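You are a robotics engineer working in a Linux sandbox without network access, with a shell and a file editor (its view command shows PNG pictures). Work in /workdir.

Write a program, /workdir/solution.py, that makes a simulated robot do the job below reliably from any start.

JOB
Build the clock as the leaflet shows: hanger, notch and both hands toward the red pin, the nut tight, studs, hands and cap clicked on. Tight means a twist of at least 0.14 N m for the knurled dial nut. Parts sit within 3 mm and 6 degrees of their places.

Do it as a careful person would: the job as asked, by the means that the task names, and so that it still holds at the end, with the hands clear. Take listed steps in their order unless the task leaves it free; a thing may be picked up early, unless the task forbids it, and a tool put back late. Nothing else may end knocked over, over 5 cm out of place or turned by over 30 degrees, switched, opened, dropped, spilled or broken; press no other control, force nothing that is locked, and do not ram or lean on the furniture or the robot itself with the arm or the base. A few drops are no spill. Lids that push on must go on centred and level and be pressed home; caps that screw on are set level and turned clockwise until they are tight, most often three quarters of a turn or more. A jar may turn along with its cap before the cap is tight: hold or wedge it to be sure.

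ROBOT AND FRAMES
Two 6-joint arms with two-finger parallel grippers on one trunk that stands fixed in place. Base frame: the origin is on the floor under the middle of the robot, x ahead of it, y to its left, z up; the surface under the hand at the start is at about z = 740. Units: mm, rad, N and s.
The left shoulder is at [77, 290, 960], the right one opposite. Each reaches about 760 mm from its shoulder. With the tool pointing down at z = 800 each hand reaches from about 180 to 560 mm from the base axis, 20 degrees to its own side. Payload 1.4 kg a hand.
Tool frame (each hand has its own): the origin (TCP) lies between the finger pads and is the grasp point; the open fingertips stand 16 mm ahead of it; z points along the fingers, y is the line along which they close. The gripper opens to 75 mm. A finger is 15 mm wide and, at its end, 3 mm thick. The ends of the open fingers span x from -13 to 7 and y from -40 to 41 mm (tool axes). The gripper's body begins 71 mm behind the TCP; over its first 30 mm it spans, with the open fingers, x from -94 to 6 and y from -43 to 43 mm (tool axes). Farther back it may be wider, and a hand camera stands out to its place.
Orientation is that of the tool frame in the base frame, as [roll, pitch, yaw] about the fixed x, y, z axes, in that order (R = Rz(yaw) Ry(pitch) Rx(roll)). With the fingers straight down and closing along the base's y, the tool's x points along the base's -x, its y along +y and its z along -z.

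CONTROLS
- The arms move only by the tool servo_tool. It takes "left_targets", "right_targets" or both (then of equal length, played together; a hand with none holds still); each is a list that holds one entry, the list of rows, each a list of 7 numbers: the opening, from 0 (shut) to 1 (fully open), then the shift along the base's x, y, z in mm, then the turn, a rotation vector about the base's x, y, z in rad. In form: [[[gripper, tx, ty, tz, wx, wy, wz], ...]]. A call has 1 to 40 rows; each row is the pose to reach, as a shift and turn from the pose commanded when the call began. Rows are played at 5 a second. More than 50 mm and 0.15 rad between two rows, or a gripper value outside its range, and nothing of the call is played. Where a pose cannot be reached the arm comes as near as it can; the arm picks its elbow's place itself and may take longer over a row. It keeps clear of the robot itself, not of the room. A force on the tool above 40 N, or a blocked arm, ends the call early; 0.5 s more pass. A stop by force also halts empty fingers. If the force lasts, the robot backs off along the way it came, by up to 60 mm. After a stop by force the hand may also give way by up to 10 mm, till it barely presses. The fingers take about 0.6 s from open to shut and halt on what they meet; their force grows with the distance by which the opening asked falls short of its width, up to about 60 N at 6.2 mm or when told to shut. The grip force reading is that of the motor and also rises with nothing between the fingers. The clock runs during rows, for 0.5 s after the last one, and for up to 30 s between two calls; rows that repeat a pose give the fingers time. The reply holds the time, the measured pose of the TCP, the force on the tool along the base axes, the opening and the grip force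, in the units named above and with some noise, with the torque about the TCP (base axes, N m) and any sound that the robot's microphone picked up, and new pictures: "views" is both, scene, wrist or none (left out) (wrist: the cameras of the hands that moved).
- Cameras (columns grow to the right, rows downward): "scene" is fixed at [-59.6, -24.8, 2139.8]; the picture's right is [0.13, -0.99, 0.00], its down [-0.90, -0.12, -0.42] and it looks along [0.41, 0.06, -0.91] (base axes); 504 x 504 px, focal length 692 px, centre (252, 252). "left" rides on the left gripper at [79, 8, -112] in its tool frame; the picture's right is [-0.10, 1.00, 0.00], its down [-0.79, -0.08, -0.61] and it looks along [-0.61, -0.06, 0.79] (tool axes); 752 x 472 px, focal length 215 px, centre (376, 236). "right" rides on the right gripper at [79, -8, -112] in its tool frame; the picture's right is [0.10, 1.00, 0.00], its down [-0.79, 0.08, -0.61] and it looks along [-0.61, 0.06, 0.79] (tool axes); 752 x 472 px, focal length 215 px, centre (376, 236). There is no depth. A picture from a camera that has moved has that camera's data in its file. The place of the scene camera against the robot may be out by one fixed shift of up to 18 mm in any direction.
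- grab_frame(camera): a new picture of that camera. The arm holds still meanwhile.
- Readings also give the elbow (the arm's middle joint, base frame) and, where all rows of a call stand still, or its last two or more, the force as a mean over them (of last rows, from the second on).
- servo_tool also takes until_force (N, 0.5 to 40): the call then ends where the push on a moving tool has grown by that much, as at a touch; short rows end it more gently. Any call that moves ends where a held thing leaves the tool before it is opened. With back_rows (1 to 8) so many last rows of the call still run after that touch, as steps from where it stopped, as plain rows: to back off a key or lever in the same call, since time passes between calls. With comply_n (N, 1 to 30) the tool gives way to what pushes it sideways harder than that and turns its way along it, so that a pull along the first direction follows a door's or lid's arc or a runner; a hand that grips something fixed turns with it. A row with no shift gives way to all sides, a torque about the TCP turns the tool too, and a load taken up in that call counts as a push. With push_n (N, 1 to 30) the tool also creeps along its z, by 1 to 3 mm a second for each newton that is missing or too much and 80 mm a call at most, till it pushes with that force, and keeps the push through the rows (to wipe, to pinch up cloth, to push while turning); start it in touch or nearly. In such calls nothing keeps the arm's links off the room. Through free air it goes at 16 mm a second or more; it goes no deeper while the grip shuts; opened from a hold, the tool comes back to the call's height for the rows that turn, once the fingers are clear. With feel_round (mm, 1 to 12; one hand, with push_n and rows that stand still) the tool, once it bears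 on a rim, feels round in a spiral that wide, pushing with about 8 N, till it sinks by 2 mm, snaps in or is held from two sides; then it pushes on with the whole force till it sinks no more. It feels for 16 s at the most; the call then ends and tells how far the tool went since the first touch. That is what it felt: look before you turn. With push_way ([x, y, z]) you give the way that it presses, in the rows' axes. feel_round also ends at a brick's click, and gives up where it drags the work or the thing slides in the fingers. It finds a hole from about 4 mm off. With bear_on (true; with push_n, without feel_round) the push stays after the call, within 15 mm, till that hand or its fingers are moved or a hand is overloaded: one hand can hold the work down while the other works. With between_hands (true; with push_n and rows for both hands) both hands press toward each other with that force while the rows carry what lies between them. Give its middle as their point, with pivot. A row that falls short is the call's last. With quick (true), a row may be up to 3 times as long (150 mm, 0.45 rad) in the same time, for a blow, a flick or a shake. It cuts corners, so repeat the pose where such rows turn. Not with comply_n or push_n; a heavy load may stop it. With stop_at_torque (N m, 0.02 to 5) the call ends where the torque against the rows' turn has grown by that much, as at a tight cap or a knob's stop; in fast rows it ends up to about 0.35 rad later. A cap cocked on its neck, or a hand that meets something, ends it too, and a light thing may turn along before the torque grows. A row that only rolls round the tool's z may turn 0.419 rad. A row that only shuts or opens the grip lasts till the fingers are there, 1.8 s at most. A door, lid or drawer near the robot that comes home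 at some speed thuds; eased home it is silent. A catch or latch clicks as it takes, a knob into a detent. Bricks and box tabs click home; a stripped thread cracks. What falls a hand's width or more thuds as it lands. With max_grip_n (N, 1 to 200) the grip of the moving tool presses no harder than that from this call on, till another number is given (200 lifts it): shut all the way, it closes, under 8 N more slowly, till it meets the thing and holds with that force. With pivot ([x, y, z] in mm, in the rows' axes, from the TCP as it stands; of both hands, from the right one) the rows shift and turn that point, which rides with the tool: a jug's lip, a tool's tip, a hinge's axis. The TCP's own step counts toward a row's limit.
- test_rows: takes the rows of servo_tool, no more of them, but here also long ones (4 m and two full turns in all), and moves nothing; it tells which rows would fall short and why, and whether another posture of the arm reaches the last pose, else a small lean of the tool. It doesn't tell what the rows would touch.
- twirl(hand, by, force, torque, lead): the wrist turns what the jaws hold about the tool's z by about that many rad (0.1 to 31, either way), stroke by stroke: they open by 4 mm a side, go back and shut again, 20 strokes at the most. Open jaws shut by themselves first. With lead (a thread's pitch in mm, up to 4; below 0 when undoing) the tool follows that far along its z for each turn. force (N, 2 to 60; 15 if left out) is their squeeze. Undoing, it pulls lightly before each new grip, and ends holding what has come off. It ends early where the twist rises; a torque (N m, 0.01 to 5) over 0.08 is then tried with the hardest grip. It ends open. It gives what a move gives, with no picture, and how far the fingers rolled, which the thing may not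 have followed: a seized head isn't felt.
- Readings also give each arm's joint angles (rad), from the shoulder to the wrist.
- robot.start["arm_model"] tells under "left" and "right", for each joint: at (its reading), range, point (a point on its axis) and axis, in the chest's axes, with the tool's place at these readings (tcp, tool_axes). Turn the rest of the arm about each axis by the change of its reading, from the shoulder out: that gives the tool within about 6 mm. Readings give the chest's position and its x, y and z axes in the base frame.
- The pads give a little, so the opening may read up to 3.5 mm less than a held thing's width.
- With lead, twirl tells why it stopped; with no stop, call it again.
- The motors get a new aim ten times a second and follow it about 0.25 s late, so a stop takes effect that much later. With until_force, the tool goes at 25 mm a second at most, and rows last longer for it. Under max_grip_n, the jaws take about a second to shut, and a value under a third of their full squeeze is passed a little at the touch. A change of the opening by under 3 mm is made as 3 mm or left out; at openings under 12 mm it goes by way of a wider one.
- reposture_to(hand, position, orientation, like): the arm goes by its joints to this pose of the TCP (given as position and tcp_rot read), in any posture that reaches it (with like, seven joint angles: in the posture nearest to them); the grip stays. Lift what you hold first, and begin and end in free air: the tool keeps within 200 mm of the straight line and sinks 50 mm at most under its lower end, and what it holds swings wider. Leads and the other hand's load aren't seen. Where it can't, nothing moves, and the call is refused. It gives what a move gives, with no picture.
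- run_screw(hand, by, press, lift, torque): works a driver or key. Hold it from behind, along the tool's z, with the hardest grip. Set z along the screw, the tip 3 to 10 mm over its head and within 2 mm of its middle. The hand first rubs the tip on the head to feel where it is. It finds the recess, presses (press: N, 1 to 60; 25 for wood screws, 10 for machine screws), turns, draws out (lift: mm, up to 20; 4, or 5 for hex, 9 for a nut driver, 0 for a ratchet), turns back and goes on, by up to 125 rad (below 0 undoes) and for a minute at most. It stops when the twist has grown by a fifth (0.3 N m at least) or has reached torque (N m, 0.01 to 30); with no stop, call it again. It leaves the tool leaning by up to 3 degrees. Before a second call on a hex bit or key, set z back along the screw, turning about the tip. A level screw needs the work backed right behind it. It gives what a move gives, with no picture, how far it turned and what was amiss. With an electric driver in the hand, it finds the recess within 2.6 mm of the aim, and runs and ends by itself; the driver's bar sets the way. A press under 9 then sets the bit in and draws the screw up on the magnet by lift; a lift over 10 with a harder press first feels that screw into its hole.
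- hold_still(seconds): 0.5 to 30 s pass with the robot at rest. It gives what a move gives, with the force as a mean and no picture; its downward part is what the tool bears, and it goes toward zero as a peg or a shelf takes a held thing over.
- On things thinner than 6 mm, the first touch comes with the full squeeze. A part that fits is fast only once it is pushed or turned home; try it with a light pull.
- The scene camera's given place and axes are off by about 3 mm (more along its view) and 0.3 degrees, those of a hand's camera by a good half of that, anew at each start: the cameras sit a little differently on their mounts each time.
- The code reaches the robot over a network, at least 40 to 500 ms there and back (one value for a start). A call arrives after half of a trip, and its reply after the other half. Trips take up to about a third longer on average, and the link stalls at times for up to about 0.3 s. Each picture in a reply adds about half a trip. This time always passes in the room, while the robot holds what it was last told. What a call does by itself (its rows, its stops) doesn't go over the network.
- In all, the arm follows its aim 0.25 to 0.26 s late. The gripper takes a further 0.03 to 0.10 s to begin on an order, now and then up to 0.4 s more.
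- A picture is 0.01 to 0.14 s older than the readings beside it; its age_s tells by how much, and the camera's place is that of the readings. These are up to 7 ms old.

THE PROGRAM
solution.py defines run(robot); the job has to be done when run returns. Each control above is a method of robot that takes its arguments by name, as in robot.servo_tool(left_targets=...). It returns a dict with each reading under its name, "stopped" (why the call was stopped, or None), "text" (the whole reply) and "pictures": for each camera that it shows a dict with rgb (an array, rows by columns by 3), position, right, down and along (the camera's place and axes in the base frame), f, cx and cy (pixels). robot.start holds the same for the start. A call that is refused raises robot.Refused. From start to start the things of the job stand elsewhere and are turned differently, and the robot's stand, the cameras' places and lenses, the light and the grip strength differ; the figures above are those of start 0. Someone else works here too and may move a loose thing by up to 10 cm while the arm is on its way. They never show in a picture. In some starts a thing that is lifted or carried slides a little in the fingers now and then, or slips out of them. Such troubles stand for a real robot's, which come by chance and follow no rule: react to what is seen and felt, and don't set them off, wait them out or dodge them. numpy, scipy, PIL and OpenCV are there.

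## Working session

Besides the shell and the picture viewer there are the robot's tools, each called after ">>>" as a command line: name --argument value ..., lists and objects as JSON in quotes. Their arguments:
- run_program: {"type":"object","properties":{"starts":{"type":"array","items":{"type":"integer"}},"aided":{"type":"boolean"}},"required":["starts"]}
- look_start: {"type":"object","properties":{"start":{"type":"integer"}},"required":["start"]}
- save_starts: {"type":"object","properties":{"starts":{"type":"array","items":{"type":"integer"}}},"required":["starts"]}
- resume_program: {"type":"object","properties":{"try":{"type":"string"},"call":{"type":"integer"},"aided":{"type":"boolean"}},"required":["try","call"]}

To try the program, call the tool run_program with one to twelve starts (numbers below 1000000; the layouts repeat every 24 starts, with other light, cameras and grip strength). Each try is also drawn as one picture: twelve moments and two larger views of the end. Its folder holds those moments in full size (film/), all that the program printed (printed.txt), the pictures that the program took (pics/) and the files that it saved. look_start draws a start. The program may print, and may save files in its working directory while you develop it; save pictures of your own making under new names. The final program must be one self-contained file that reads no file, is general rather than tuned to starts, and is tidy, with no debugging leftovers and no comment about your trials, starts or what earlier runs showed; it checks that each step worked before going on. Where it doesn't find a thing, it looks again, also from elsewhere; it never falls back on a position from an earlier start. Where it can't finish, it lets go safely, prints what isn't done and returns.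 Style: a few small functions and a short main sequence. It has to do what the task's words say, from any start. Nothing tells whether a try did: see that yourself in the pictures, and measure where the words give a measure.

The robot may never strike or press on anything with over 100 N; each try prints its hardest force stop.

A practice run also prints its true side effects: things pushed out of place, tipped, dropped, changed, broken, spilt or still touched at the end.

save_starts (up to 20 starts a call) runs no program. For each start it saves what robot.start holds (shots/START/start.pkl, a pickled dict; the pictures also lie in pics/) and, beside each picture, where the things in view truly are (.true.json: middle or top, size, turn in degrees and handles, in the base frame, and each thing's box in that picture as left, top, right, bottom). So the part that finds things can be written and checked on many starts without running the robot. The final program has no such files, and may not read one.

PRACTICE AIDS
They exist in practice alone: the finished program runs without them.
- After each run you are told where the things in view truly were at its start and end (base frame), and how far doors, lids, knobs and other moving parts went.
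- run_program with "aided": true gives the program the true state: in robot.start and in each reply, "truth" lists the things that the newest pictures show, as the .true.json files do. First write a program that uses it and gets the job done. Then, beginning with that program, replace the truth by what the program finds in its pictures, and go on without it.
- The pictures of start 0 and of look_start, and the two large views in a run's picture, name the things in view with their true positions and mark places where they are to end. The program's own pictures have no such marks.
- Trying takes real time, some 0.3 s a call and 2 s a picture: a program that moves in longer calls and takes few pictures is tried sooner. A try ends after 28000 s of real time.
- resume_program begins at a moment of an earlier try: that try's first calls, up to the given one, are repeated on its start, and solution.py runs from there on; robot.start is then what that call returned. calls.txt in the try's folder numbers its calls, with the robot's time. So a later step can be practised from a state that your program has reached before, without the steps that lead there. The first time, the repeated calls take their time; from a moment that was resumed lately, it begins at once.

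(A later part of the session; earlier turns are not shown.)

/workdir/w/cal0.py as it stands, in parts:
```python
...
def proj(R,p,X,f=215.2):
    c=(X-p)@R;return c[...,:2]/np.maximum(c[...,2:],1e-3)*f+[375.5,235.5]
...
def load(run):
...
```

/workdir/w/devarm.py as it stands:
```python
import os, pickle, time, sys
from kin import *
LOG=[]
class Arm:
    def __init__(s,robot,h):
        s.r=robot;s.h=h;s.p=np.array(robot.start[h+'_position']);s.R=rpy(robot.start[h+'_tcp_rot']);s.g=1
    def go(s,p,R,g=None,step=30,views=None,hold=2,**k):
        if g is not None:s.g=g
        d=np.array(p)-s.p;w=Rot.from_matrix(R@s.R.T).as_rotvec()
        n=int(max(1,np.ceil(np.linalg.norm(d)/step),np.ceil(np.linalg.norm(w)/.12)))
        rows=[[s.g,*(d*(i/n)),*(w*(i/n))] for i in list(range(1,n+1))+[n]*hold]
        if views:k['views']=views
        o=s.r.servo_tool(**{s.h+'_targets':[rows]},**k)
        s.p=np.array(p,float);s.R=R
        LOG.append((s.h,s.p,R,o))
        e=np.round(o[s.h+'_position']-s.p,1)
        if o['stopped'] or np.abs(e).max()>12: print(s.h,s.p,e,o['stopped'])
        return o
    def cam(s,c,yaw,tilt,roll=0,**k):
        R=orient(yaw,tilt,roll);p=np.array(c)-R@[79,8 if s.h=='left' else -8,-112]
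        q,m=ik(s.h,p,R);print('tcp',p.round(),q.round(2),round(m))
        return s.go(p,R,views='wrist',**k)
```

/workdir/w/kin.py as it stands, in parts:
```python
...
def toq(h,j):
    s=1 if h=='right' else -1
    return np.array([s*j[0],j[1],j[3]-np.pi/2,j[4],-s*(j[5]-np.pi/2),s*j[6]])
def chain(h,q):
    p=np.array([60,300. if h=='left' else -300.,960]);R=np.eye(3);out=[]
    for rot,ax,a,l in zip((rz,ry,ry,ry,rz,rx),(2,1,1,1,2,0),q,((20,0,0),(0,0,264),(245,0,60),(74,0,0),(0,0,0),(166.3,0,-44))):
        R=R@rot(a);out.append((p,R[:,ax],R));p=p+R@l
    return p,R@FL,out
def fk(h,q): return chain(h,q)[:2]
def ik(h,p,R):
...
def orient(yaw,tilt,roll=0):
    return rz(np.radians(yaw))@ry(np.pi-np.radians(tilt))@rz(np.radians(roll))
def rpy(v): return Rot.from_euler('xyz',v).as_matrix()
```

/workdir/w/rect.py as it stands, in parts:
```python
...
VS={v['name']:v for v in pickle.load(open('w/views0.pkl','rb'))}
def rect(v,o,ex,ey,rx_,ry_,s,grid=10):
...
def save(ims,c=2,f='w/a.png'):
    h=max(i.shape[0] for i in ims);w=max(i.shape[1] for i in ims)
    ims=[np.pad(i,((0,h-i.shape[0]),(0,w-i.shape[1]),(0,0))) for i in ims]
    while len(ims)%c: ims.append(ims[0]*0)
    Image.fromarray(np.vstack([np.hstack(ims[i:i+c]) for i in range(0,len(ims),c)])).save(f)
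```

View /workdir/w/a.png

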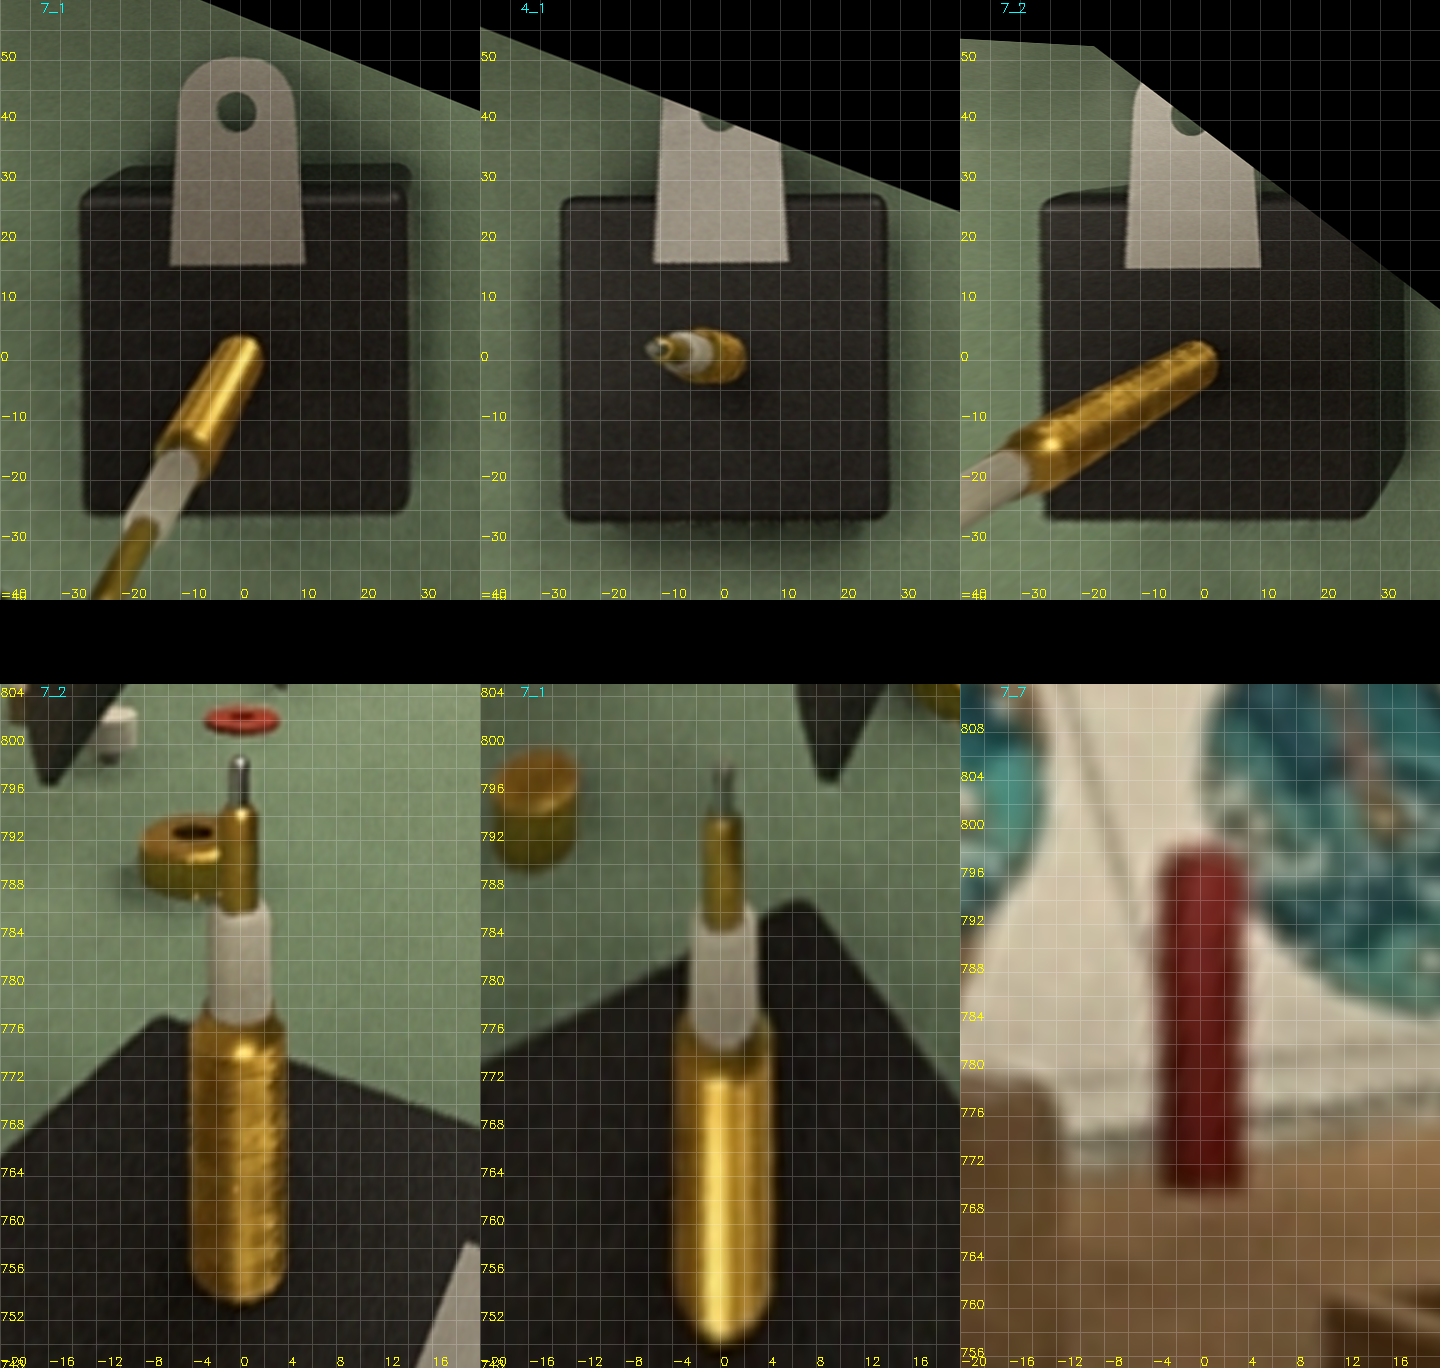

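```bash
cd /workdir && python3 -c "
import sys;sys.path.insert(0,'w')
from rect import *
a=np.radians(-35);ex=np.array([np.cos(a),np.sin(a),0]);ey=np.array([-np.sin(a),np.cos(a),0])
o=np.array([575,285,798.])
c=sorted([(np.linalg.norm(v['p']-o),n) for n,v in VS.items() if n[0]!='7' and v['n']>2 and (lambda u:60<u[0]<690 and 40<u[1]<200)(proj(v['R'],v['p'],o))]);print(c)
ims=[rect(VS[n],o,ex,ey,(-100,100),(-100,100),3.8,10) for _,n in c[:2]]
def side(n,o,rx_,ry_,s,g):
    v=VS[n];o=np.array([*o,0.]);d=o-v['p'];d[2]=0;d/=np.linalg.norm(d);return rect(v,o,[d[1],-d[0],0],[0,0,1],rx_,ry_,s,g)
A=[side('7_2',(397,73),(-15,15),(733,760),12,2),side('7_2',(369,-5),(-15,15),(733,760),12,2),side('7_3',(412,-64),(-15,15),(733,760),12,2),rect(VS['7_14'],[388,-110,743],[1,0,0],[0,1,0],(-15,15),(-15,15),12,2)]
B=[np.hstack([a[:324] for a in A[:2]]),np.hstack([a[:324] for a in A[2:]])]
save(ims+B,2)
"
```

```text
[(np.float64(299.84566089997986), '6_19'), (np.float64(319.28456507989944), '6_14'), (np.float64(331.1240738373029), '6_16'), (np.float64(335.96888925326334), '6_20'), (np.float64(391.50112993947636), '6_48')]
```

View /workdir/w/a.png

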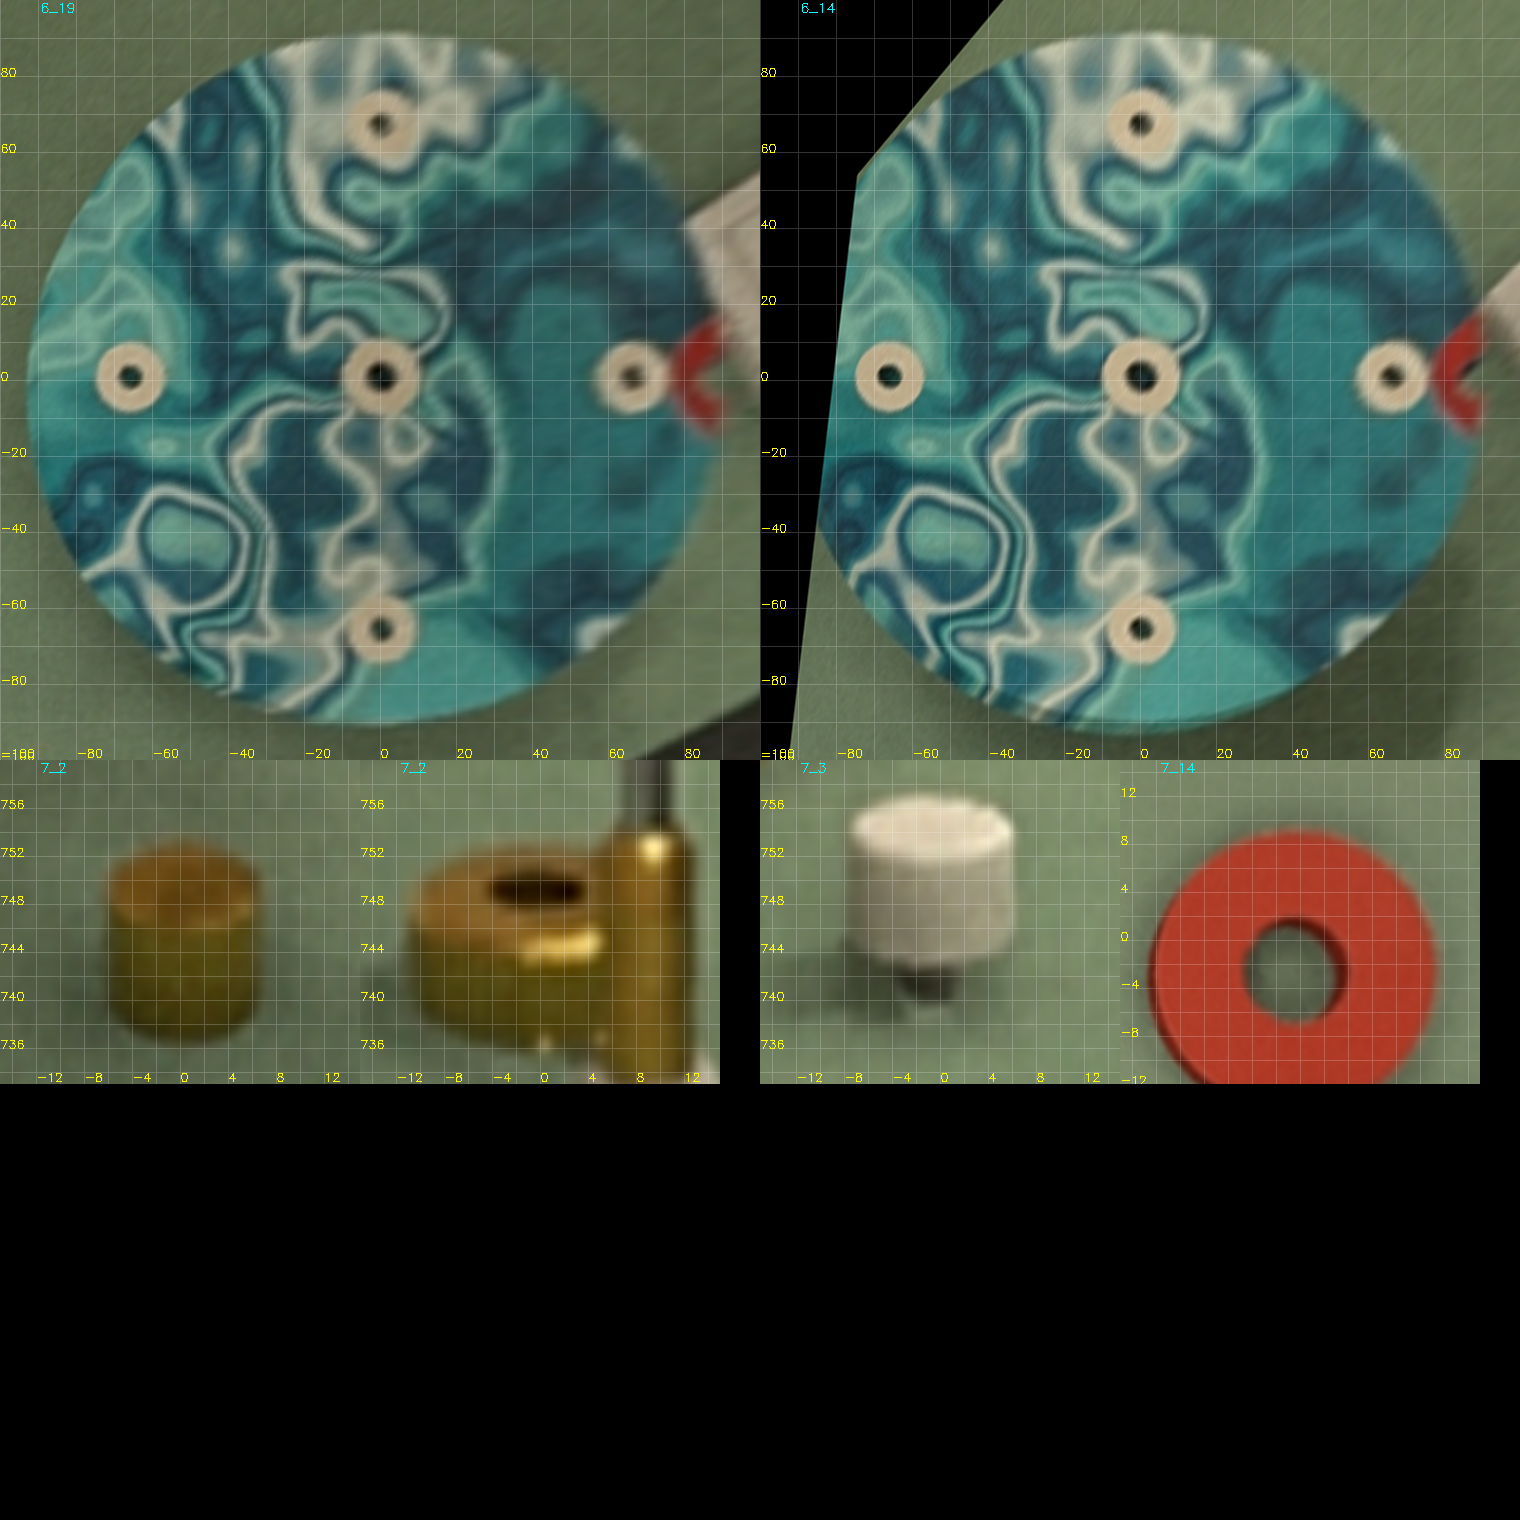

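```bash
cd /workdir
cat > w/t4.py <<'E'
import pickle,sys
sys.path.insert(0,'w')
from kin import *
np.set_printoptions(precision=1,suppress=True,linewidth=200)
def jac(h,q):
    p,R,J=chain(h,q);return np.array([np.r_[np.cross(a,p-o)/1000,a] for o,a,_ in J]).T
for s in (0,7,16):
  st,L=pickle.load(open(f'runs/006_start{s}/log.pkl','rb'))
  for hh in('left','right'):
    E=[];T=[];D=[];prev=None
    for h,p,R,o in L:
        if h!=hh: continue
        q=ik(h,np.array(o[h+'_position']),rpy(o[h+'_tcp_rot']))[0];qc=ik(h,p,R)[0]
        if prev is not None:
            E.append(qc-q);D.append(q-prev);T.append(-jac(h,q).T@np.r_[o[h+'_mean force'],o[h+'_torque']])
        prev=q
    E,T,D=map(np.array,(E,T,D))
    print(s,hh,'K',np.array([np.polyfit(E[:,j],T[:,j],1)[0] for j in range(6)]),'r',np.array([np.corrcoef(E[:,j],T[:,j])[0,1] for j in range(6)])*100)
    for sg in(1,-1): print('     ',sg,np.array([E[D[:,j]*sg>.03,j].mean() for j in range(6)])*1000,np.array([E[D[:,j]*sg>.03,j].std() for j in range(6)])*1000)
E
python3 w/t4.py
```

```text
0 left K [  3.8 -27.4  50.1 -46.    3.1   2.1] r [ 17.  -56.9  56.4 -48.2  26.9  18.3]
      1 [ 0.2  9.7 -0.8  4.7  5.2  1.9] [3.7 8.6 7.1 5.8 1.8 4.2]
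      -1 [ -1.1   1.6 -10.1  -3.   -4.3  -3.9] [ 5.   7.6 11.5  7.4  3.5  0. ]
0 right K [ 22.1 -29.4  29.5 -24.    3.1  -0. ] r [ 40.5 -61.5  32.1 -27.5  22.   -0.3]
      1 [ 0.1  9.4 -1.1  4.8  3.2  1.1] [2.8 8.3 6.3 9.4 2.  4.3]
      -1 [-1.6 -0.8 -6.4 -2.1 -2.7 -4.6] [ 2.8  5.  14.2  7.5  4.4  0.7]
7 left K [  8.2 -36.2  47.2 -19.3   2.3  -0.9] r [ 28.1 -60.2  34.  -16.3  28.9  -5.7]
      1 [0.1 7.  1.4 4.1 6.1 3.4] [3.5 4.8 6.5 5.  3.9 4.3]
      -1 [-1.3 -3.4 -5.7 -2.2 -5.1 -7.8] [2.7 5.1 6.8 6.6 3.5 0. ]
7 right K [ 29.3 -36.1  43.1 -36.4   1.1   5. ] r [ 55.  -75.3  43.7 -36.7   8.1  23.5]
      1 [1.3 4.8 0.9 3.3 5.3 1.3] [2.8 5.3 5.9 7.  2.2 3.2]
      -1 [-3.  -2.9 -2.7  0.6 -2.6 -7.8] [ 2.   6.7 12.3  7.5  3.2  1.7]
16 left K [ 11.6 -24.3  46.2 -17.1  -0.   -0.6] r [ 24.3 -62.4  57.  -18.9  -0.4  -2.9]
      1 [0.3 8.6 0.7 5.8 5.2 3.4] [2.  7.6 6.8 8.4 2.4 3.3]
      -1 [-1.5 -3.9 -7.8 -0.7 -4.8  1.5] [ 2.6  7.1 13.6  4.1  2.9  0. ]
16 right K [ 22.2 -46.4  65.7 -30.6   4.6   0.4] r [ 39.3 -77.4  36.4 -25.3  36.2   2.2]
      1 [1.  6.2 0.5 4.4 5.9 0.6] [2.7 4.3 5.1 5.2 2.7 4.8]
      -1 [-3.7 -2.  -2.2 -3.  -3.6 -4.1] [2.9 5.4 6.2 5.9 4.7 3.6]
```

```bash
cd /workdir && cat > solution.py <<'E'
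import sys
sys.path.insert(0,'/workdir/w')
from devarm import *
def run(robot):
    L=Arm(robot,'left')
    p,R=np.array([480,150,870.]),orient(-20,25)
    L.go(p,R,g=0,hold=4)
    q=ik('left',p,R)[0]
    for s in [1]*12+[-1]*24+[1]*12:
        q=q+s*.002*np.array([1,1.5,1.5,1.5,1,1])
        L.go(*fk('left',q),hold=1)
    L.go([380,300,870],orient(0,25))
    L.go([380,300,780],orient(0,25),step=10)
    for k in range(30):
        o=L.go([380,300,777-3*k],orient(0,25),hold=3,views='wrist' if k in(4,10,29) else None)
        if o['stopped'] or o['left_force'][2]>28: break
    L.go([380,300,800],orient(0,25),step=10)
    pickle.dump((robot.start,LOG),open('log.pkl','wb'))
E
cat > w/t5.py <<'E'
import pickle,sys
sys.path.insert(0,'w')
from kin import *
np.set_printoptions(precision=1,suppress=True,linewidth=200)
def jac(h,q):
    p,R,J=chain(h,q);return np.array([np.r_[np.cross(a,p-o)/1000,a] for o,a,_ in J]).T
st,L=pickle.load(open(sys.argv[1]+'/log.pkl','rb'))
q0=None
for i,(h,p,R,o) in enumerate(L):
    q=toq(h,o[h+'_joint angles']);qc=ik(h,p,R)[0]
    if q0 is None:q0=qc
    if i<49:
        if i%2==0:print(i,(qc-q0)*1000,(q-q0)*1000,o[h+'_force'])
    elif i%2: print(i,p[2],np.array(o[h+'_position']),(qc-q)*1000,o[h+'_mean force'],o[h+'_torque'],(-jac(h,q).T@np.r_[o[h+'_mean force'],o[h+'_torque']]*100).round())
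E
```

```text
(no output)
```

>>> run_program --starts '[0]'

```text
start 0: the program ran to its end; ended at 98 s after 67 calls; force stops 0; side effects: none; picture: runs/008_start0/film.png
truly, at the start (base frame, mm): clock movement middle [321.0, 99.0, 769.0], turned 75.0 degrees; poured dial middle [575.0, 285.0, 795.0], turned -125.0 degrees; rubber washer middle [388.0, -110.0, 741.0], turned 148.0 degrees; brass washer middle [513.0, -109.0, 741.0], turned 163.0 degrees; knurled dial nut middle [369.0, -5.0, 744.0], turned 168.0 degrees; hour stud middle [484.0, -323.0, 747.0], turned 104.0 degrees; hour stud middle [671.0, -122.0, 747.0], turned 149.0 degrees; hour stud middle [386.0, -160.0, 747.0], turned 162.0 degrees; hour stud middle [412.0, -64.0, 747.0], turned 130.0 degrees; short hour hand middle [497.0, 338.0, 744.0], turned -66.0 degrees; long minute hand middle [454.0, 424.0, 744.0], turned 110.0 degrees; centre cap middle [397.0, 73.0, 745.0], turned -75.0 degrees
truly, at the end (base frame, mm): clock movement middle [321.0, 99.0, 769.0], turned 75.0 degrees; poured dial middle [575.0, 285.0, 795.0], turned -125.0 degrees; rubber washer middle [388.0, -110.0, 741.0], turned 148.0 degrees; brass washer middle [513.0, -109.0, 741.0], turned 163.0 degrees; knurled dial nut middle [369.0, -5.0, 744.0], turned 168.0 degrees; hour stud middle [484.0, -323.0, 747.0], turned 104.0 degrees; hour stud middle [671.0, -122.0, 747.0], turned 149.0 degrees; hour stud middle [386.0, -160.0, 747.0], turned 162.0 degrees; hour stud middle [412.0, -64.0, 747.0], turned 130.0 degrees; short hour hand middle [497.0, 338.0, 744.0], turned -66.0 degrees; long minute hand middle [454.0, 424.0, 744.0], turned 110.0 degrees; centre cap middle [397.0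, 73.0, 745.0], turned -75.0 degrees
left [380. 300. 747.] [ 1.1  0.2 12.6] None
left [380. 300. 744.] [ 1.   0.4 15. ] None
left [380. 300. 741.] [ 1.   0.2 17.9] None
left [380. 300. 738.] [ 1.  -0.1 20.5] None
left [380. 300. 735.] [ 1.1  0.  23.1] None
```

```bash
cd /workdir && python3 w/t5.py $(ls -d runs/*_start0 | tail -1)
```

```text
0 [0. 0. 0. 0. 0. 0.] [-1.4 -9.3 18.  -5.   4.9 -5.9] [-1.8, 0.7, 0.0]
2 [4. 6. 6. 6. 4. 4.] [ 2.6 -2.3 13.  -2.   4.9  1.1] [-0.8, 1.0, 0.0]
4 [ 8. 12. 12. 12.  8.  8.] [ 2.6  8.7 15.  10.   5.9  3.1] [0.2, -0.3, -0.4]
6 [12. 18. 18. 18. 12. 12.] [ 9.6 13.7 20.  19.   9.9 10.1] [-4.5, 2.2, 0.0]
8 [16. 24. 24. 24. 16. 16.] [12.6 15.7 27.  21.  14.9 13.1] [0.3, -1.0, -0.1]
10 [20. 30. 30. 30. 20. 20.] [17.6 18.7 37.  24.  14.9 17.1] [-1.1, 0.0, 1.2]
12 [24. 36. 36. 36. 24. 24.] [23.6 29.7 46.  24.  19.9 22.1] [-2.9, 0.8, 0.9]
14 [20. 30. 30. 30. 20. 20.] [21.6 29.7 42.  22.  19.9 20.1] [0.5, 0.0, 0.4]
16 [16. 24. 24. 24. 16. 16.] [17.6 29.7 28.  26.  19.9 18.1] [-3.7, 1.4, -1.2]
18 [12. 18. 18. 18. 12. 12.] [12.6 20.7 30.  15.  18.9 13.1] [0.7, 0.3, -0.6]
20 [ 8. 12. 12. 12.  8.  8.] [10.6 15.7 16.  14.   5.9 11.1] [0.4, 0.8, -1.5]
22 [4. 6. 6. 6. 4. 4.] [ 7.6 13.7  1.  10.   5.9 10.1] [2.3, -0.4, 0.6]
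24 [ 0. -0.  0.  0.  0.  0.] [3.6 9.7 1.  3.  0.9 6.1] [0.2, 0.3, -1.0]
26 [-4. -6. -6. -6. -4. -4.] [ -1.4   2.7 -10.   -2.   -4.1  -0.9] [-0.3, 0.5, -0.1]
28 [ -8. -12. -12. -12.  -8.  -8.] [ -4.4  -2.3 -12.  -11.   -4.1  -2.9] [-0.2, 0.5, -0.6]
30 [-12. -18. -18. -18. -12. -12.] [ -8.4  -9.3 -17.  -18.   -9.1 -10.9] [0.3, -0.7, -0.3]
32 [-16. -24. -24. -24. -16. -16.] [-11.4 -16.3 -20.  -25.  -13.1 -14.9] [0.7, 0.2, -0.8]
34 [-20. -30. -30. -30. -20. -20.] [-17.4 -26.3 -29.  -30.  -16.1 -14.9] [4.5, -1.2, 0.8]
36 [-24. -36. -36. -36. -24. -24.] [-22.4 -30.3 -33.  -40.  -20.1 -22.9] [-0.1, 0.0, 0.0]
38 [-20. -30. -30. -30. -20. -20.] [-18.4 -30.3 -27.  -32.  -20.1 -21.9] [-0.8, 1.0, -0.4]
40 [-16. -24. -24. -24. -16. -16.] [-15.4 -30.3 -26.  -26.  -18.1 -17.9] [-0.9, 0.0, 0.1]
42 [-12. -18. -18. -18. -12. -12.] [-15.4 -25.3 -20.  -18.  -16.1 -15.9] [-4.4, 1.8, -2.0]
44 [ -8. -12. -12. -12.  -8.  -8.] [-10.4 -21.3  -5.  -19.  -13.1 -12.9] [3.5, -1.2, 0.0]
46 [-4. -6. -6. -6. -4. -4.] [ -4.4 -14.3   1.  -12.   -6.1  -5.9] [-1.6, -0.1, 0.0]
48 [ 0. -0.  0.  0.  0.  0.] [-3.4 -4.3 -3.   5.  -2.1 -3.9] [2.0, -0.8, 0.2]
49 870.0 [380.  301.4 871. ] [-3.  -2.3  6.5 -9.9 -0.2 -3. ] [4.23, -0.82, -0.11] [0.04, 0.04, 0.03] [ 24.  31. 142.  95.   9.   5.]
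51 777.0 [381.2 299.6 779.2] [ 2.   5.4  4.1 -6.3 -2.2 -2. ] [0.16, 0.01, 1.49] [-0.01, 0.03, -0.01] [ 1. 45. 37. 10.  1. -1.]
53 771.0 [380.3 299.5 772.5] [ 3.   6.1 -2.4 -0.4 -2.2 -2. ] [0.3, 0.01, 1.81] [-0.03, 0.02, 0.0] [-0. 58. 50. 16.  2.  1.]
55 765.0 [381.2 299.9 766.1] [ 2.   4.2  2.4 -1.4 -2.2 -2. ] [0.3, 0.01, 1.09] [0.01, 0.01, 0.0] [-0. 38. 35. 13. -1. -0.]
57 759.0 [380.9 300.2 761. ] [ 0.   5.9  1.6 -3.2 -2.2 -2. ] [-0.31, -0.08, 2.83] [0.01, 0.06, 0.01] [ 2. 73. 38.  4. -0.  1.]
59 753.0 [381.1 300.1 760.1] [  0.   25.    5.2 -26.9  -2.2  -2. ] [-3.02, -0.03, 9.97] [0.0, 0.11, 0.02] [ -1. 229.  57. -20.  -1.   2.]
61 747.0 [381.1 300.2 759.6] [  0.   47.6   6.  -49.4  -2.2  -2. ] [-5.18, -0.12, 15.8] [-0.01, 0.17, -0.01] [  5. 355.  73. -40.   3.  -0.]
63 741.0 [381.  300.2 758.9] [  0.   69.6   8.3 -73.6  -2.2  -2. ] [-6.27, 0.08, 20.7] [-0.02, 0.27, -0.03] [  0. 470. 113. -45.   1.  -3.]
65 735.0 [381.1 300.  758.1] [  0.   90.   11.9 -98.6  -2.2  -2. ] [-12.27, 0.02, 30.68] [0.01, 0.29, 0.02] [  -3.  648.   43. -127.   -4.    1.]
```

```bash
cd /workdir && cat > w/t5.py <<'E'
import pickle,sys
sys.path.insert(0,'w')
from kin import *
np.set_printoptions(precision=1,suppress=True,linewidth=200)
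st,L=pickle.load(open(sys.argv[1]+'/log.pkl','rb'))
q0=None;D=[]
for i,(h,p,R,o) in enumerate(L):
    q=toq(h,o[h+'_joint angles']);qc=ik(h,p,R)[0];q2=ik(h,np.array(o[h+'_position']),rpy(o[h+'_tcp_rot']))[0]
    D.append(q2-q)
    if i<49: print(i,(qc-q2)*1000,np.array(o[h+'_position'])-p,o['time'])
print(np.std(D,0)*1000,np.std(D[52:],0)*1000)
E
python3 w/t5.py runs/008_start0
```

```text
0 [  1.8   9.2 -17.    4.5  -4.7   6.6] [-3.5  0.9 -0.9] 2.9
1 [  0.2  10.2 -14.7  13.2  -1.1   5.3] [-0.7  0.1  0.8] 4.2
2 [ 2.3  8.1 -6.9  8.5  0.3  2. ] [ 0.1 -1.3  1.9] 5.5
3 [ 3.5  8.8 -7.9 10.8  0.7  5. ] [ 0.2 -2.1  2. ] 6.7
4 [ 5.3  4.4 -4.4  3.7  2.5  4.9] [-1.1 -2.7  0.8] 8.0
5 [ 1.4  6.4 -9.3  4.6  4.7  1.4] [-1.7 -0.9  0.2] 9.2
6 [ 3.6  4.8 -2.4 -0.6  2.8  2.7] [-1.1 -1.9  1.3] 10.5
7 [ 2.7  7.9 -1.6  0.6  5.1  3.8] [-0.3 -2.2  2.8] 11.7
8 [ 3.2  9.2 -3.8  4.6  1.3  2.5] [ 0.2 -1.9  2.9] 13.0
9 [ 2.4 11.5 -9.2  5.7  3.7  2.8] [-1.  -1.5  2.4] 14.2
10 [ 1.  10.8 -6.1  5.3  5.7  1.5] [-0.  -1.5  2.9] 15.5
11 [ 2.   5.9 -7.3 11.6  1.2  4.3] [ 0.5 -1.5  0.9] 17.0
12 [  0.    6.8 -11.   13.5   3.9   0.6] [ 0.  -0.7  0.3] 18.3
13 [ -0.4   3.8 -11.    7.5   1.4   0.1] [-1.5  0.4 -1.1] 19.5
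14 [ -1.    1.9 -12.6   6.9  -0.3   0.4] [-2.1  1.2 -2.4] 20.8
15 [-1.8 -2.  -3.8 -2.  -2.6 -0.4] [-1.5  1.8 -1.9] 22.0
16 [-1.4 -4.1 -4.  -2.6 -4.6 -1.9] [-1.9  2.1 -2.9] 23.3
17 [ -1.7  -1.  -11.3   7.4  -4.8  -2.2] [-1.5  2.2 -3.2] 24.6
18 [ -1.3  -2.3 -12.1   2.5  -5.6  -2. ] [-3.   2.7 -4.2] 25.8
19 [ -2.1  -0.8 -10.4   4.1  -4.8  -2.8] [-1.8  2.6 -3.1] 27.1
20 [-3.2 -3.9 -3.9 -1.4  1.2 -2. ] [-1.5  1.9 -2.8] 28.3
21 [-2.8 -6.2 -0.8 -1.1 -1.  -5.5] [-0.5  1.9 -2.9] 29.6
22 [-2.4 -6.6  4.8 -2.4 -2.7 -5.1] [ 0.9  1.5 -1.5] 30.8
23 [-1.8 -6.5 -0.9 -0.9 -3.7 -4.8] [-0.5  1.9 -3. ] 32.1
24 [ -4.1 -10.4   1.5  -5.4  -0.5  -7. ] [-0.9  2.7 -4.3] 33.4
25 [-3.  -6.5 -2.3  1.4 -1.7 -6.1] [-0.3  2.1 -3.4] 34.6
26 [-3.1 -9.   2.3 -4.7  0.3 -5.5] [-0.5  1.9 -3.5] 35.9
27 [-2.4 -6.8  1.5  3.  -1.1 -2.3] [ 1.   1.1 -2.3] 37.2
28 [-4.3 -9.9 -0.5 -1.  -1.2 -6. ] [-0.3  2.7 -4.5] 38.4
29 [-4.4 -8.9  0.5  2.  -3.5 -5.3] [ 0.9  2.7 -3.6] 39.7
30 [-2.7 -9.9  1.2 -2.5 -2.  -0.6] [-0.4  1.8 -4.1] 40.9
31 [-2.8 -6.4  0.4  0.8 -1.  -0.9] [ 0.4  1.4 -2.6] 42.2
32 [-4.4 -7.5 -4.3  1.6 -1.2 -2.6] [-0.6  2.7 -4.6] 43.5
33 [-1.5 -3.2 -9.4  5.4 -4.7 -0.3] [-1.2  2.  -4. ] 44.7
34 [-2.8 -2.6 -2.2  2.6 -3.2 -5.3] [ 0.5  2.  -1.6] 46.0
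35 [-2.6 -6.8 -3.  -1.2 -3.3 -1.9] [-0.8  2.3 -4.1] 47.2
36 [-1.7 -5.6 -2.8  1.6 -5.1  0.2] [-0.2  1.8 -3.3] 48.5
37 [ 0.  -1.3 -2.2  4.6 -2.9  0.2] [ 0.5  0.3 -0.9] 49.8
38 [-1.4  0.3 -2.   0.9  1.5  2. ] [-0.3  0.4 -0.4] 51.0
39 [ 0.4  3.3  0.2  4.5 -1.9  2.9] [ 1.2 -0.5  1.9] 52.3
40 [ 0.1  7.  -0.3  4.3  1.4  3. ] [ 1.1 -0.9  3.3] 53.6
41 [ 1.7  6.9  1.3 -1.2  4.2  3.9] [-0.  -1.8  3.4] 54.8
42 [3.3 6.3 2.4 0.2 4.  4.7] [ 0.3 -2.7  3.6] 56.1
43 [ 3.7  6.   3.  -0.1  1.8  3.5] [ 0.5 -2.4  3.5] 57.3
44 [ 1.6  8.9 -6.2  5.1  5.8  3.8] [-0.7 -1.7  2.3] 58.6
45 [ 4.2  8.2 -3.5  5.   2.5  4.5] [-0.2 -2.6  2.8] 59.9
46 [ 1.6  6.8 -5.5  7.4  0.1  1.5] [ 0.3 -0.9  1.7] 61.1
47 [ 1.9 10.2 -4.3  9.7  2.3  2.9] [ 1.2 -1.9  3.7] 62.4
48 [ 3.1  4.6  2.1 -3.   4.1  3.2] [-0.4 -2.2  2.4] 63.6
[0.7 0.8 1.1 1.3 1.2 0.9] [0.6 0.8 0.8 1.  0.3 0.6]
```

```bash
cd /workdir
cat > solution.py <<'E'
import sys
sys.path.insert(0,'/workdir/w')
from devarm import *
def run(robot):
    L=Arm(robot,'left');R=Arm(robot,'right')
    def snap():
        o=robot.grab_frame(camera='right');o2=robot.hold_still(seconds=.5);o2['pictures']=o['pictures'];LOG.append(('right',R.p,R.R,o2))
    L.go([400,120,900],orient(0,0),views='wrist')
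    for g in (.75,.5,.25,0): L.go([400,120,900],orient(0,0),g=g,views='wrist',hold=5)
    R.go([330,-200,950],orient(40,30))
    R.cam([330,-110,930],45,45,g=1)
    L.go([400,60,900],orient(0,0),g=.4);snap()
    L.go([400,60,900],orient(-45,0),g=.4);snap()
    L.go([400,60,900],orient(-100,0),g=.4);snap()
    L.go([400,60,900],orient(-20,0),g=.4);snap()
    L.go([400,120,900],orient(0,0),g=.4)
    R.cam([400,-150,900],70,52,g=1)
    L.go([360,60,900],orient(0,0),g=.4);snap()
    L.go([360,60,900],orient(0,40),g=.4);snap()
    L.go([400,120,900],orient(0,0),g=0)
    R.go([330,-300,950],orient(0,20))
    R.go([560,-420,850],orient(-14,62),g=0)
    R.go([560,-420,800],orient(-14,62),g=0,step=10)
    for z in range(797,750,-3):
        o=R.go([560,-420,z],orient(-14,62),hold=3);print(z,o['right_position'],o['right_tcp_rot'],o['right_mean force'],o['right_torque'])
        if o['right_position'][2]-z>16:break
    R.go(R.p,R.R,views='both')
    R.go([560,-420,850],orient(-14,62),g=0)
    pickle.dump((robot.start,LOG),open('log.pkl','wb'))
E
python3 -c "
import sys;sys.path.insert(0,'w')
from kin import *
np.set_printoptions(precision=2,suppress=True)
for h,p,y,t in [('left',[400,60,900],-100,0),('left',[400,120,900],0,0),('left',[360,60,900],0,40),('right',[560,-420,850],-14,62),('right',[560,-420,760],-14,62),('right',[330,-200,950],40,30),('right',[330,-300,950],0,20)]: print(ik(h,np.array(p),orient(y,t)))
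for c,y,t in [([330,-110,930],45,45),([400,-150,900],70,52)]:
    R=orient(y,t);p=np.array(c)-R@[79,-8,-112];print(p,ik('right',p,R))
"
```

```text
(array([-0.71,  0.68, -0.34,  1.23, -0.  ,  1.04]), np.float64(62.171491303491166))
(array([-0.44,  0.62, -0.25,  1.2 ,  0.  , -0.44]), np.float64(73.74666930483244))
(array([-0.81,  0.16,  0.49,  0.4 ,  0.49, -0.68]), np.float64(199.68564982576595))
(array([-0.23,  0.53,  0.54, -0.58, -0.01,  0.01]), np.float64(210.69547128059514))
(array([-0.23,  0.82,  0.54, -0.88, -0.01,  0.01]), np.float64(209.71486301057757))
(array([ 0.29, -0.22,  0.61,  0.7 ,  0.2 , -0.36]), np.float64(223.6563548268818))
(array([ 0.  , -0.16,  0.52,  0.86,  0.  , -0.  ]), np.float64(204.72356590528034))
[419.84  -8.84 906.67] (array([ 0.66,  0.29,  0.38,  0.12,  0.09, -0.09]), np.float64(177.37118747800326))
[439.3  -18.63 893.3 ] (array([ 0.49,  0.38,  0.36,  0.07,  0.55, -0.5 ]), np.float64(174.29571586851318))
```

```bash
cd /workdir && sed -i 's/R.cam(\[330,-110,930\],45,45,g=1)/R.cam([330,-150,915],20,45,g=0)/; s/R.cam(\[400,-150,900\],70,52,g=1)/R.cam([360,-150,900],30,52,g=0)/' solution.py && python3 -c "
import sys;sys.path.insert(0,'w')
from kin import *
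np.set_printoptions(precision=2,suppress=True)
for c,y,t in [([330,-150,915],20,45),([360,-150,900],30,52)]:
    R=orient(y,t);p=np.array(c)-R@[79,-8,-112];print(p,ik('right',p,R))
"
```

```text
[454.18 -96.29 891.67] (array([ 0.51,  0.25,  0.5 ,  0.04, -0.11,  0.11]), np.float64(200.71951221366453))
[474.55 -74.62 893.3 ] (array([ 0.49,  0.3 ,  0.51, -0.15,  0.03, -0.02]), np.float64(204.25782927741807))
```

>>> run_program --starts '[0]' --aided true

```text
start 0: the program ran to its end; ended at 88 s after 48 calls; force stops 0; side effects: none; picture: runs/009_start0/film.png
truly, at the start (base frame, mm): clock movement middle [321.0, 99.0, 769.0], turned 75.0 degrees; poured dial middle [575.0, 285.0, 795.0], turned -125.0 degrees; rubber washer middle [388.0, -110.0, 741.0], turned 148.0 degrees; brass washer middle [513.0, -109.0, 741.0], turned 163.0 degrees; knurled dial nut middle [369.0, -5.0, 744.0], turned 168.0 degrees; hour stud middle [484.0, -323.0, 747.0], turned 104.0 degrees; hour stud middle [671.0, -122.0, 747.0], turned 149.0 degrees; hour stud middle [386.0, -160.0, 747.0], turned 162.0 degrees; hour stud middle [412.0, -64.0, 747.0], turned 130.0 degrees; short hour hand middle [497.0, 338.0, 744.0], turned -66.0 degrees; long minute hand middle [454.0, 424.0, 744.0], turned 110.0 degrees; centre cap middle [397.0, 73.0, 745.0], turned -75.0 degrees
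truly, at the end (base frame, mm): clock movement middle [321.0, 99.0, 769.0], turned 75.0 degrees; poured dial middle [575.0, 285.0, 795.0], turned -125.0 degrees; rubber washer middle [388.0, -110.0, 741.0], turned 148.0 degrees; brass washer middle [513.0, -109.0, 741.0], turned 163.0 degrees; knurled dial nut middle [369.0, -5.0, 744.0], turned 168.0 degrees; hour stud middle [484.0, -323.0, 747.0], turned 104.0 degrees; hour stud middle [671.0, -122.0, 747.0], turned 149.0 degrees; hour stud middle [386.0, -160.0, 747.0], turned 162.0 degrees; hour stud middle [412.0, -64.0, 747.0], turned 130.0 degrees; short hour hand middle [497.0, 338.0, 744.0], turned -66.0 degrees; long minute hand middle [454.0, 424.0, 744.0], turned 110.0 degrees; centre cap middle [397.0, 73.0, 745.0], turned -75.0 degrees; leaflet middle [837.0, 55.0, 873.0], turned -91.0 degrees
tcp [454. -96. 892.] [ 0.51  0.25  0.5   0.04 -0.11  0.11] 201
tcp [475. -75. 893.] [ 0.49  0.3   0.51 -0.15  0.03 -0.02] 204
797 [562.0, -419.4, 801.7] [-3.133, 1.082, 2.911] [-0.16, 0.12, 1.18] [-0.04, 0.0, 0.04]
794 [561.1, -419.1, 795.9] [-3.133, 1.077, 2.911] [-1.05, 0.54, 1.95] [0.01, 0.02, 0.0]
791 [561.5, -418.9, 793.3] [-3.133, 1.078, 2.911] [-1.19, 0.21, 1.77] [-0.01, 0.04, 0.05]
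788 [560.7, -419.3, 789.5] [-3.133, 1.075, 2.911] [-2.1, 0.93, 1.9] [-0.03, 0.03, 0.03]
785 [561.5, -419.4, 788.1] [-3.133, 1.082, 2.911] [0.24, 0.33, 2.25] [0.01, 0.02, -0.01]
782 [560.5, -418.9, 782.5] [-3.133, 1.075, 2.911] [-2.34, 0.64, 2.41] [-0.01, 0.01, 0.04]
779 [560.3, -419.2, 780.2] [-3.133, 1.075, 2.909] [-1.8, 0.67, 1.64] [-0.01, 0.04, 0.02]
776 [560.5, -419.1, 776.9] [-3.133, 1.075, 2.912] [-2.33, 0.45, 1.82] [0.02, 0.02, 0.01]
773 [560.1, -419.1, 774.1] [-3.133, 1.074, 2.911] [-1.85, 0.49, 3.81] [0.15, 0.67, 0.02]
770 [560.2, -418.7, 773.8] [-3.133, 1.074, 2.911] [-3.35, 1.0, 6.18] [0.2, 0.77, 0.03]
767 [560.3, -418.4, 773.5] [-3.133, 1.074, 2.911] [-4.65, 0.76, 8.19] [0.28, 1.12, 0.06]
764 [560.2, -418.7, 773.2] [-3.133, 1.074, 2.911] [-4.2, 0.95, 10.03] [0.4, 1.56, 0.03]
761 [560.2, -419.0, 772.9] [-3.133, 1.073, 2.91] [-6.41, 1.43, 13.17] [0.44, 1.91, 0.03]
right [ 560. -420.  758.] [ 0.1  1.5 14.3] None
758 [560.1, -418.5, 772.3] [-3.133, 1.073, 2.911] [-9.11, 1.67, 18.22] [0.64, 2.74, 0.06]
right [ 560. -420.  755.] [ 0.   1.3 17. ] None
755 [560.0, -418.7, 772.0] [-3.133, 1.072, 2.909] [-9.05, 1.73, 19.6] [0.73, 2.98, 0.05]
right [ 560. -420.  755.] [ 0.1  1.3 17. ] None
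```

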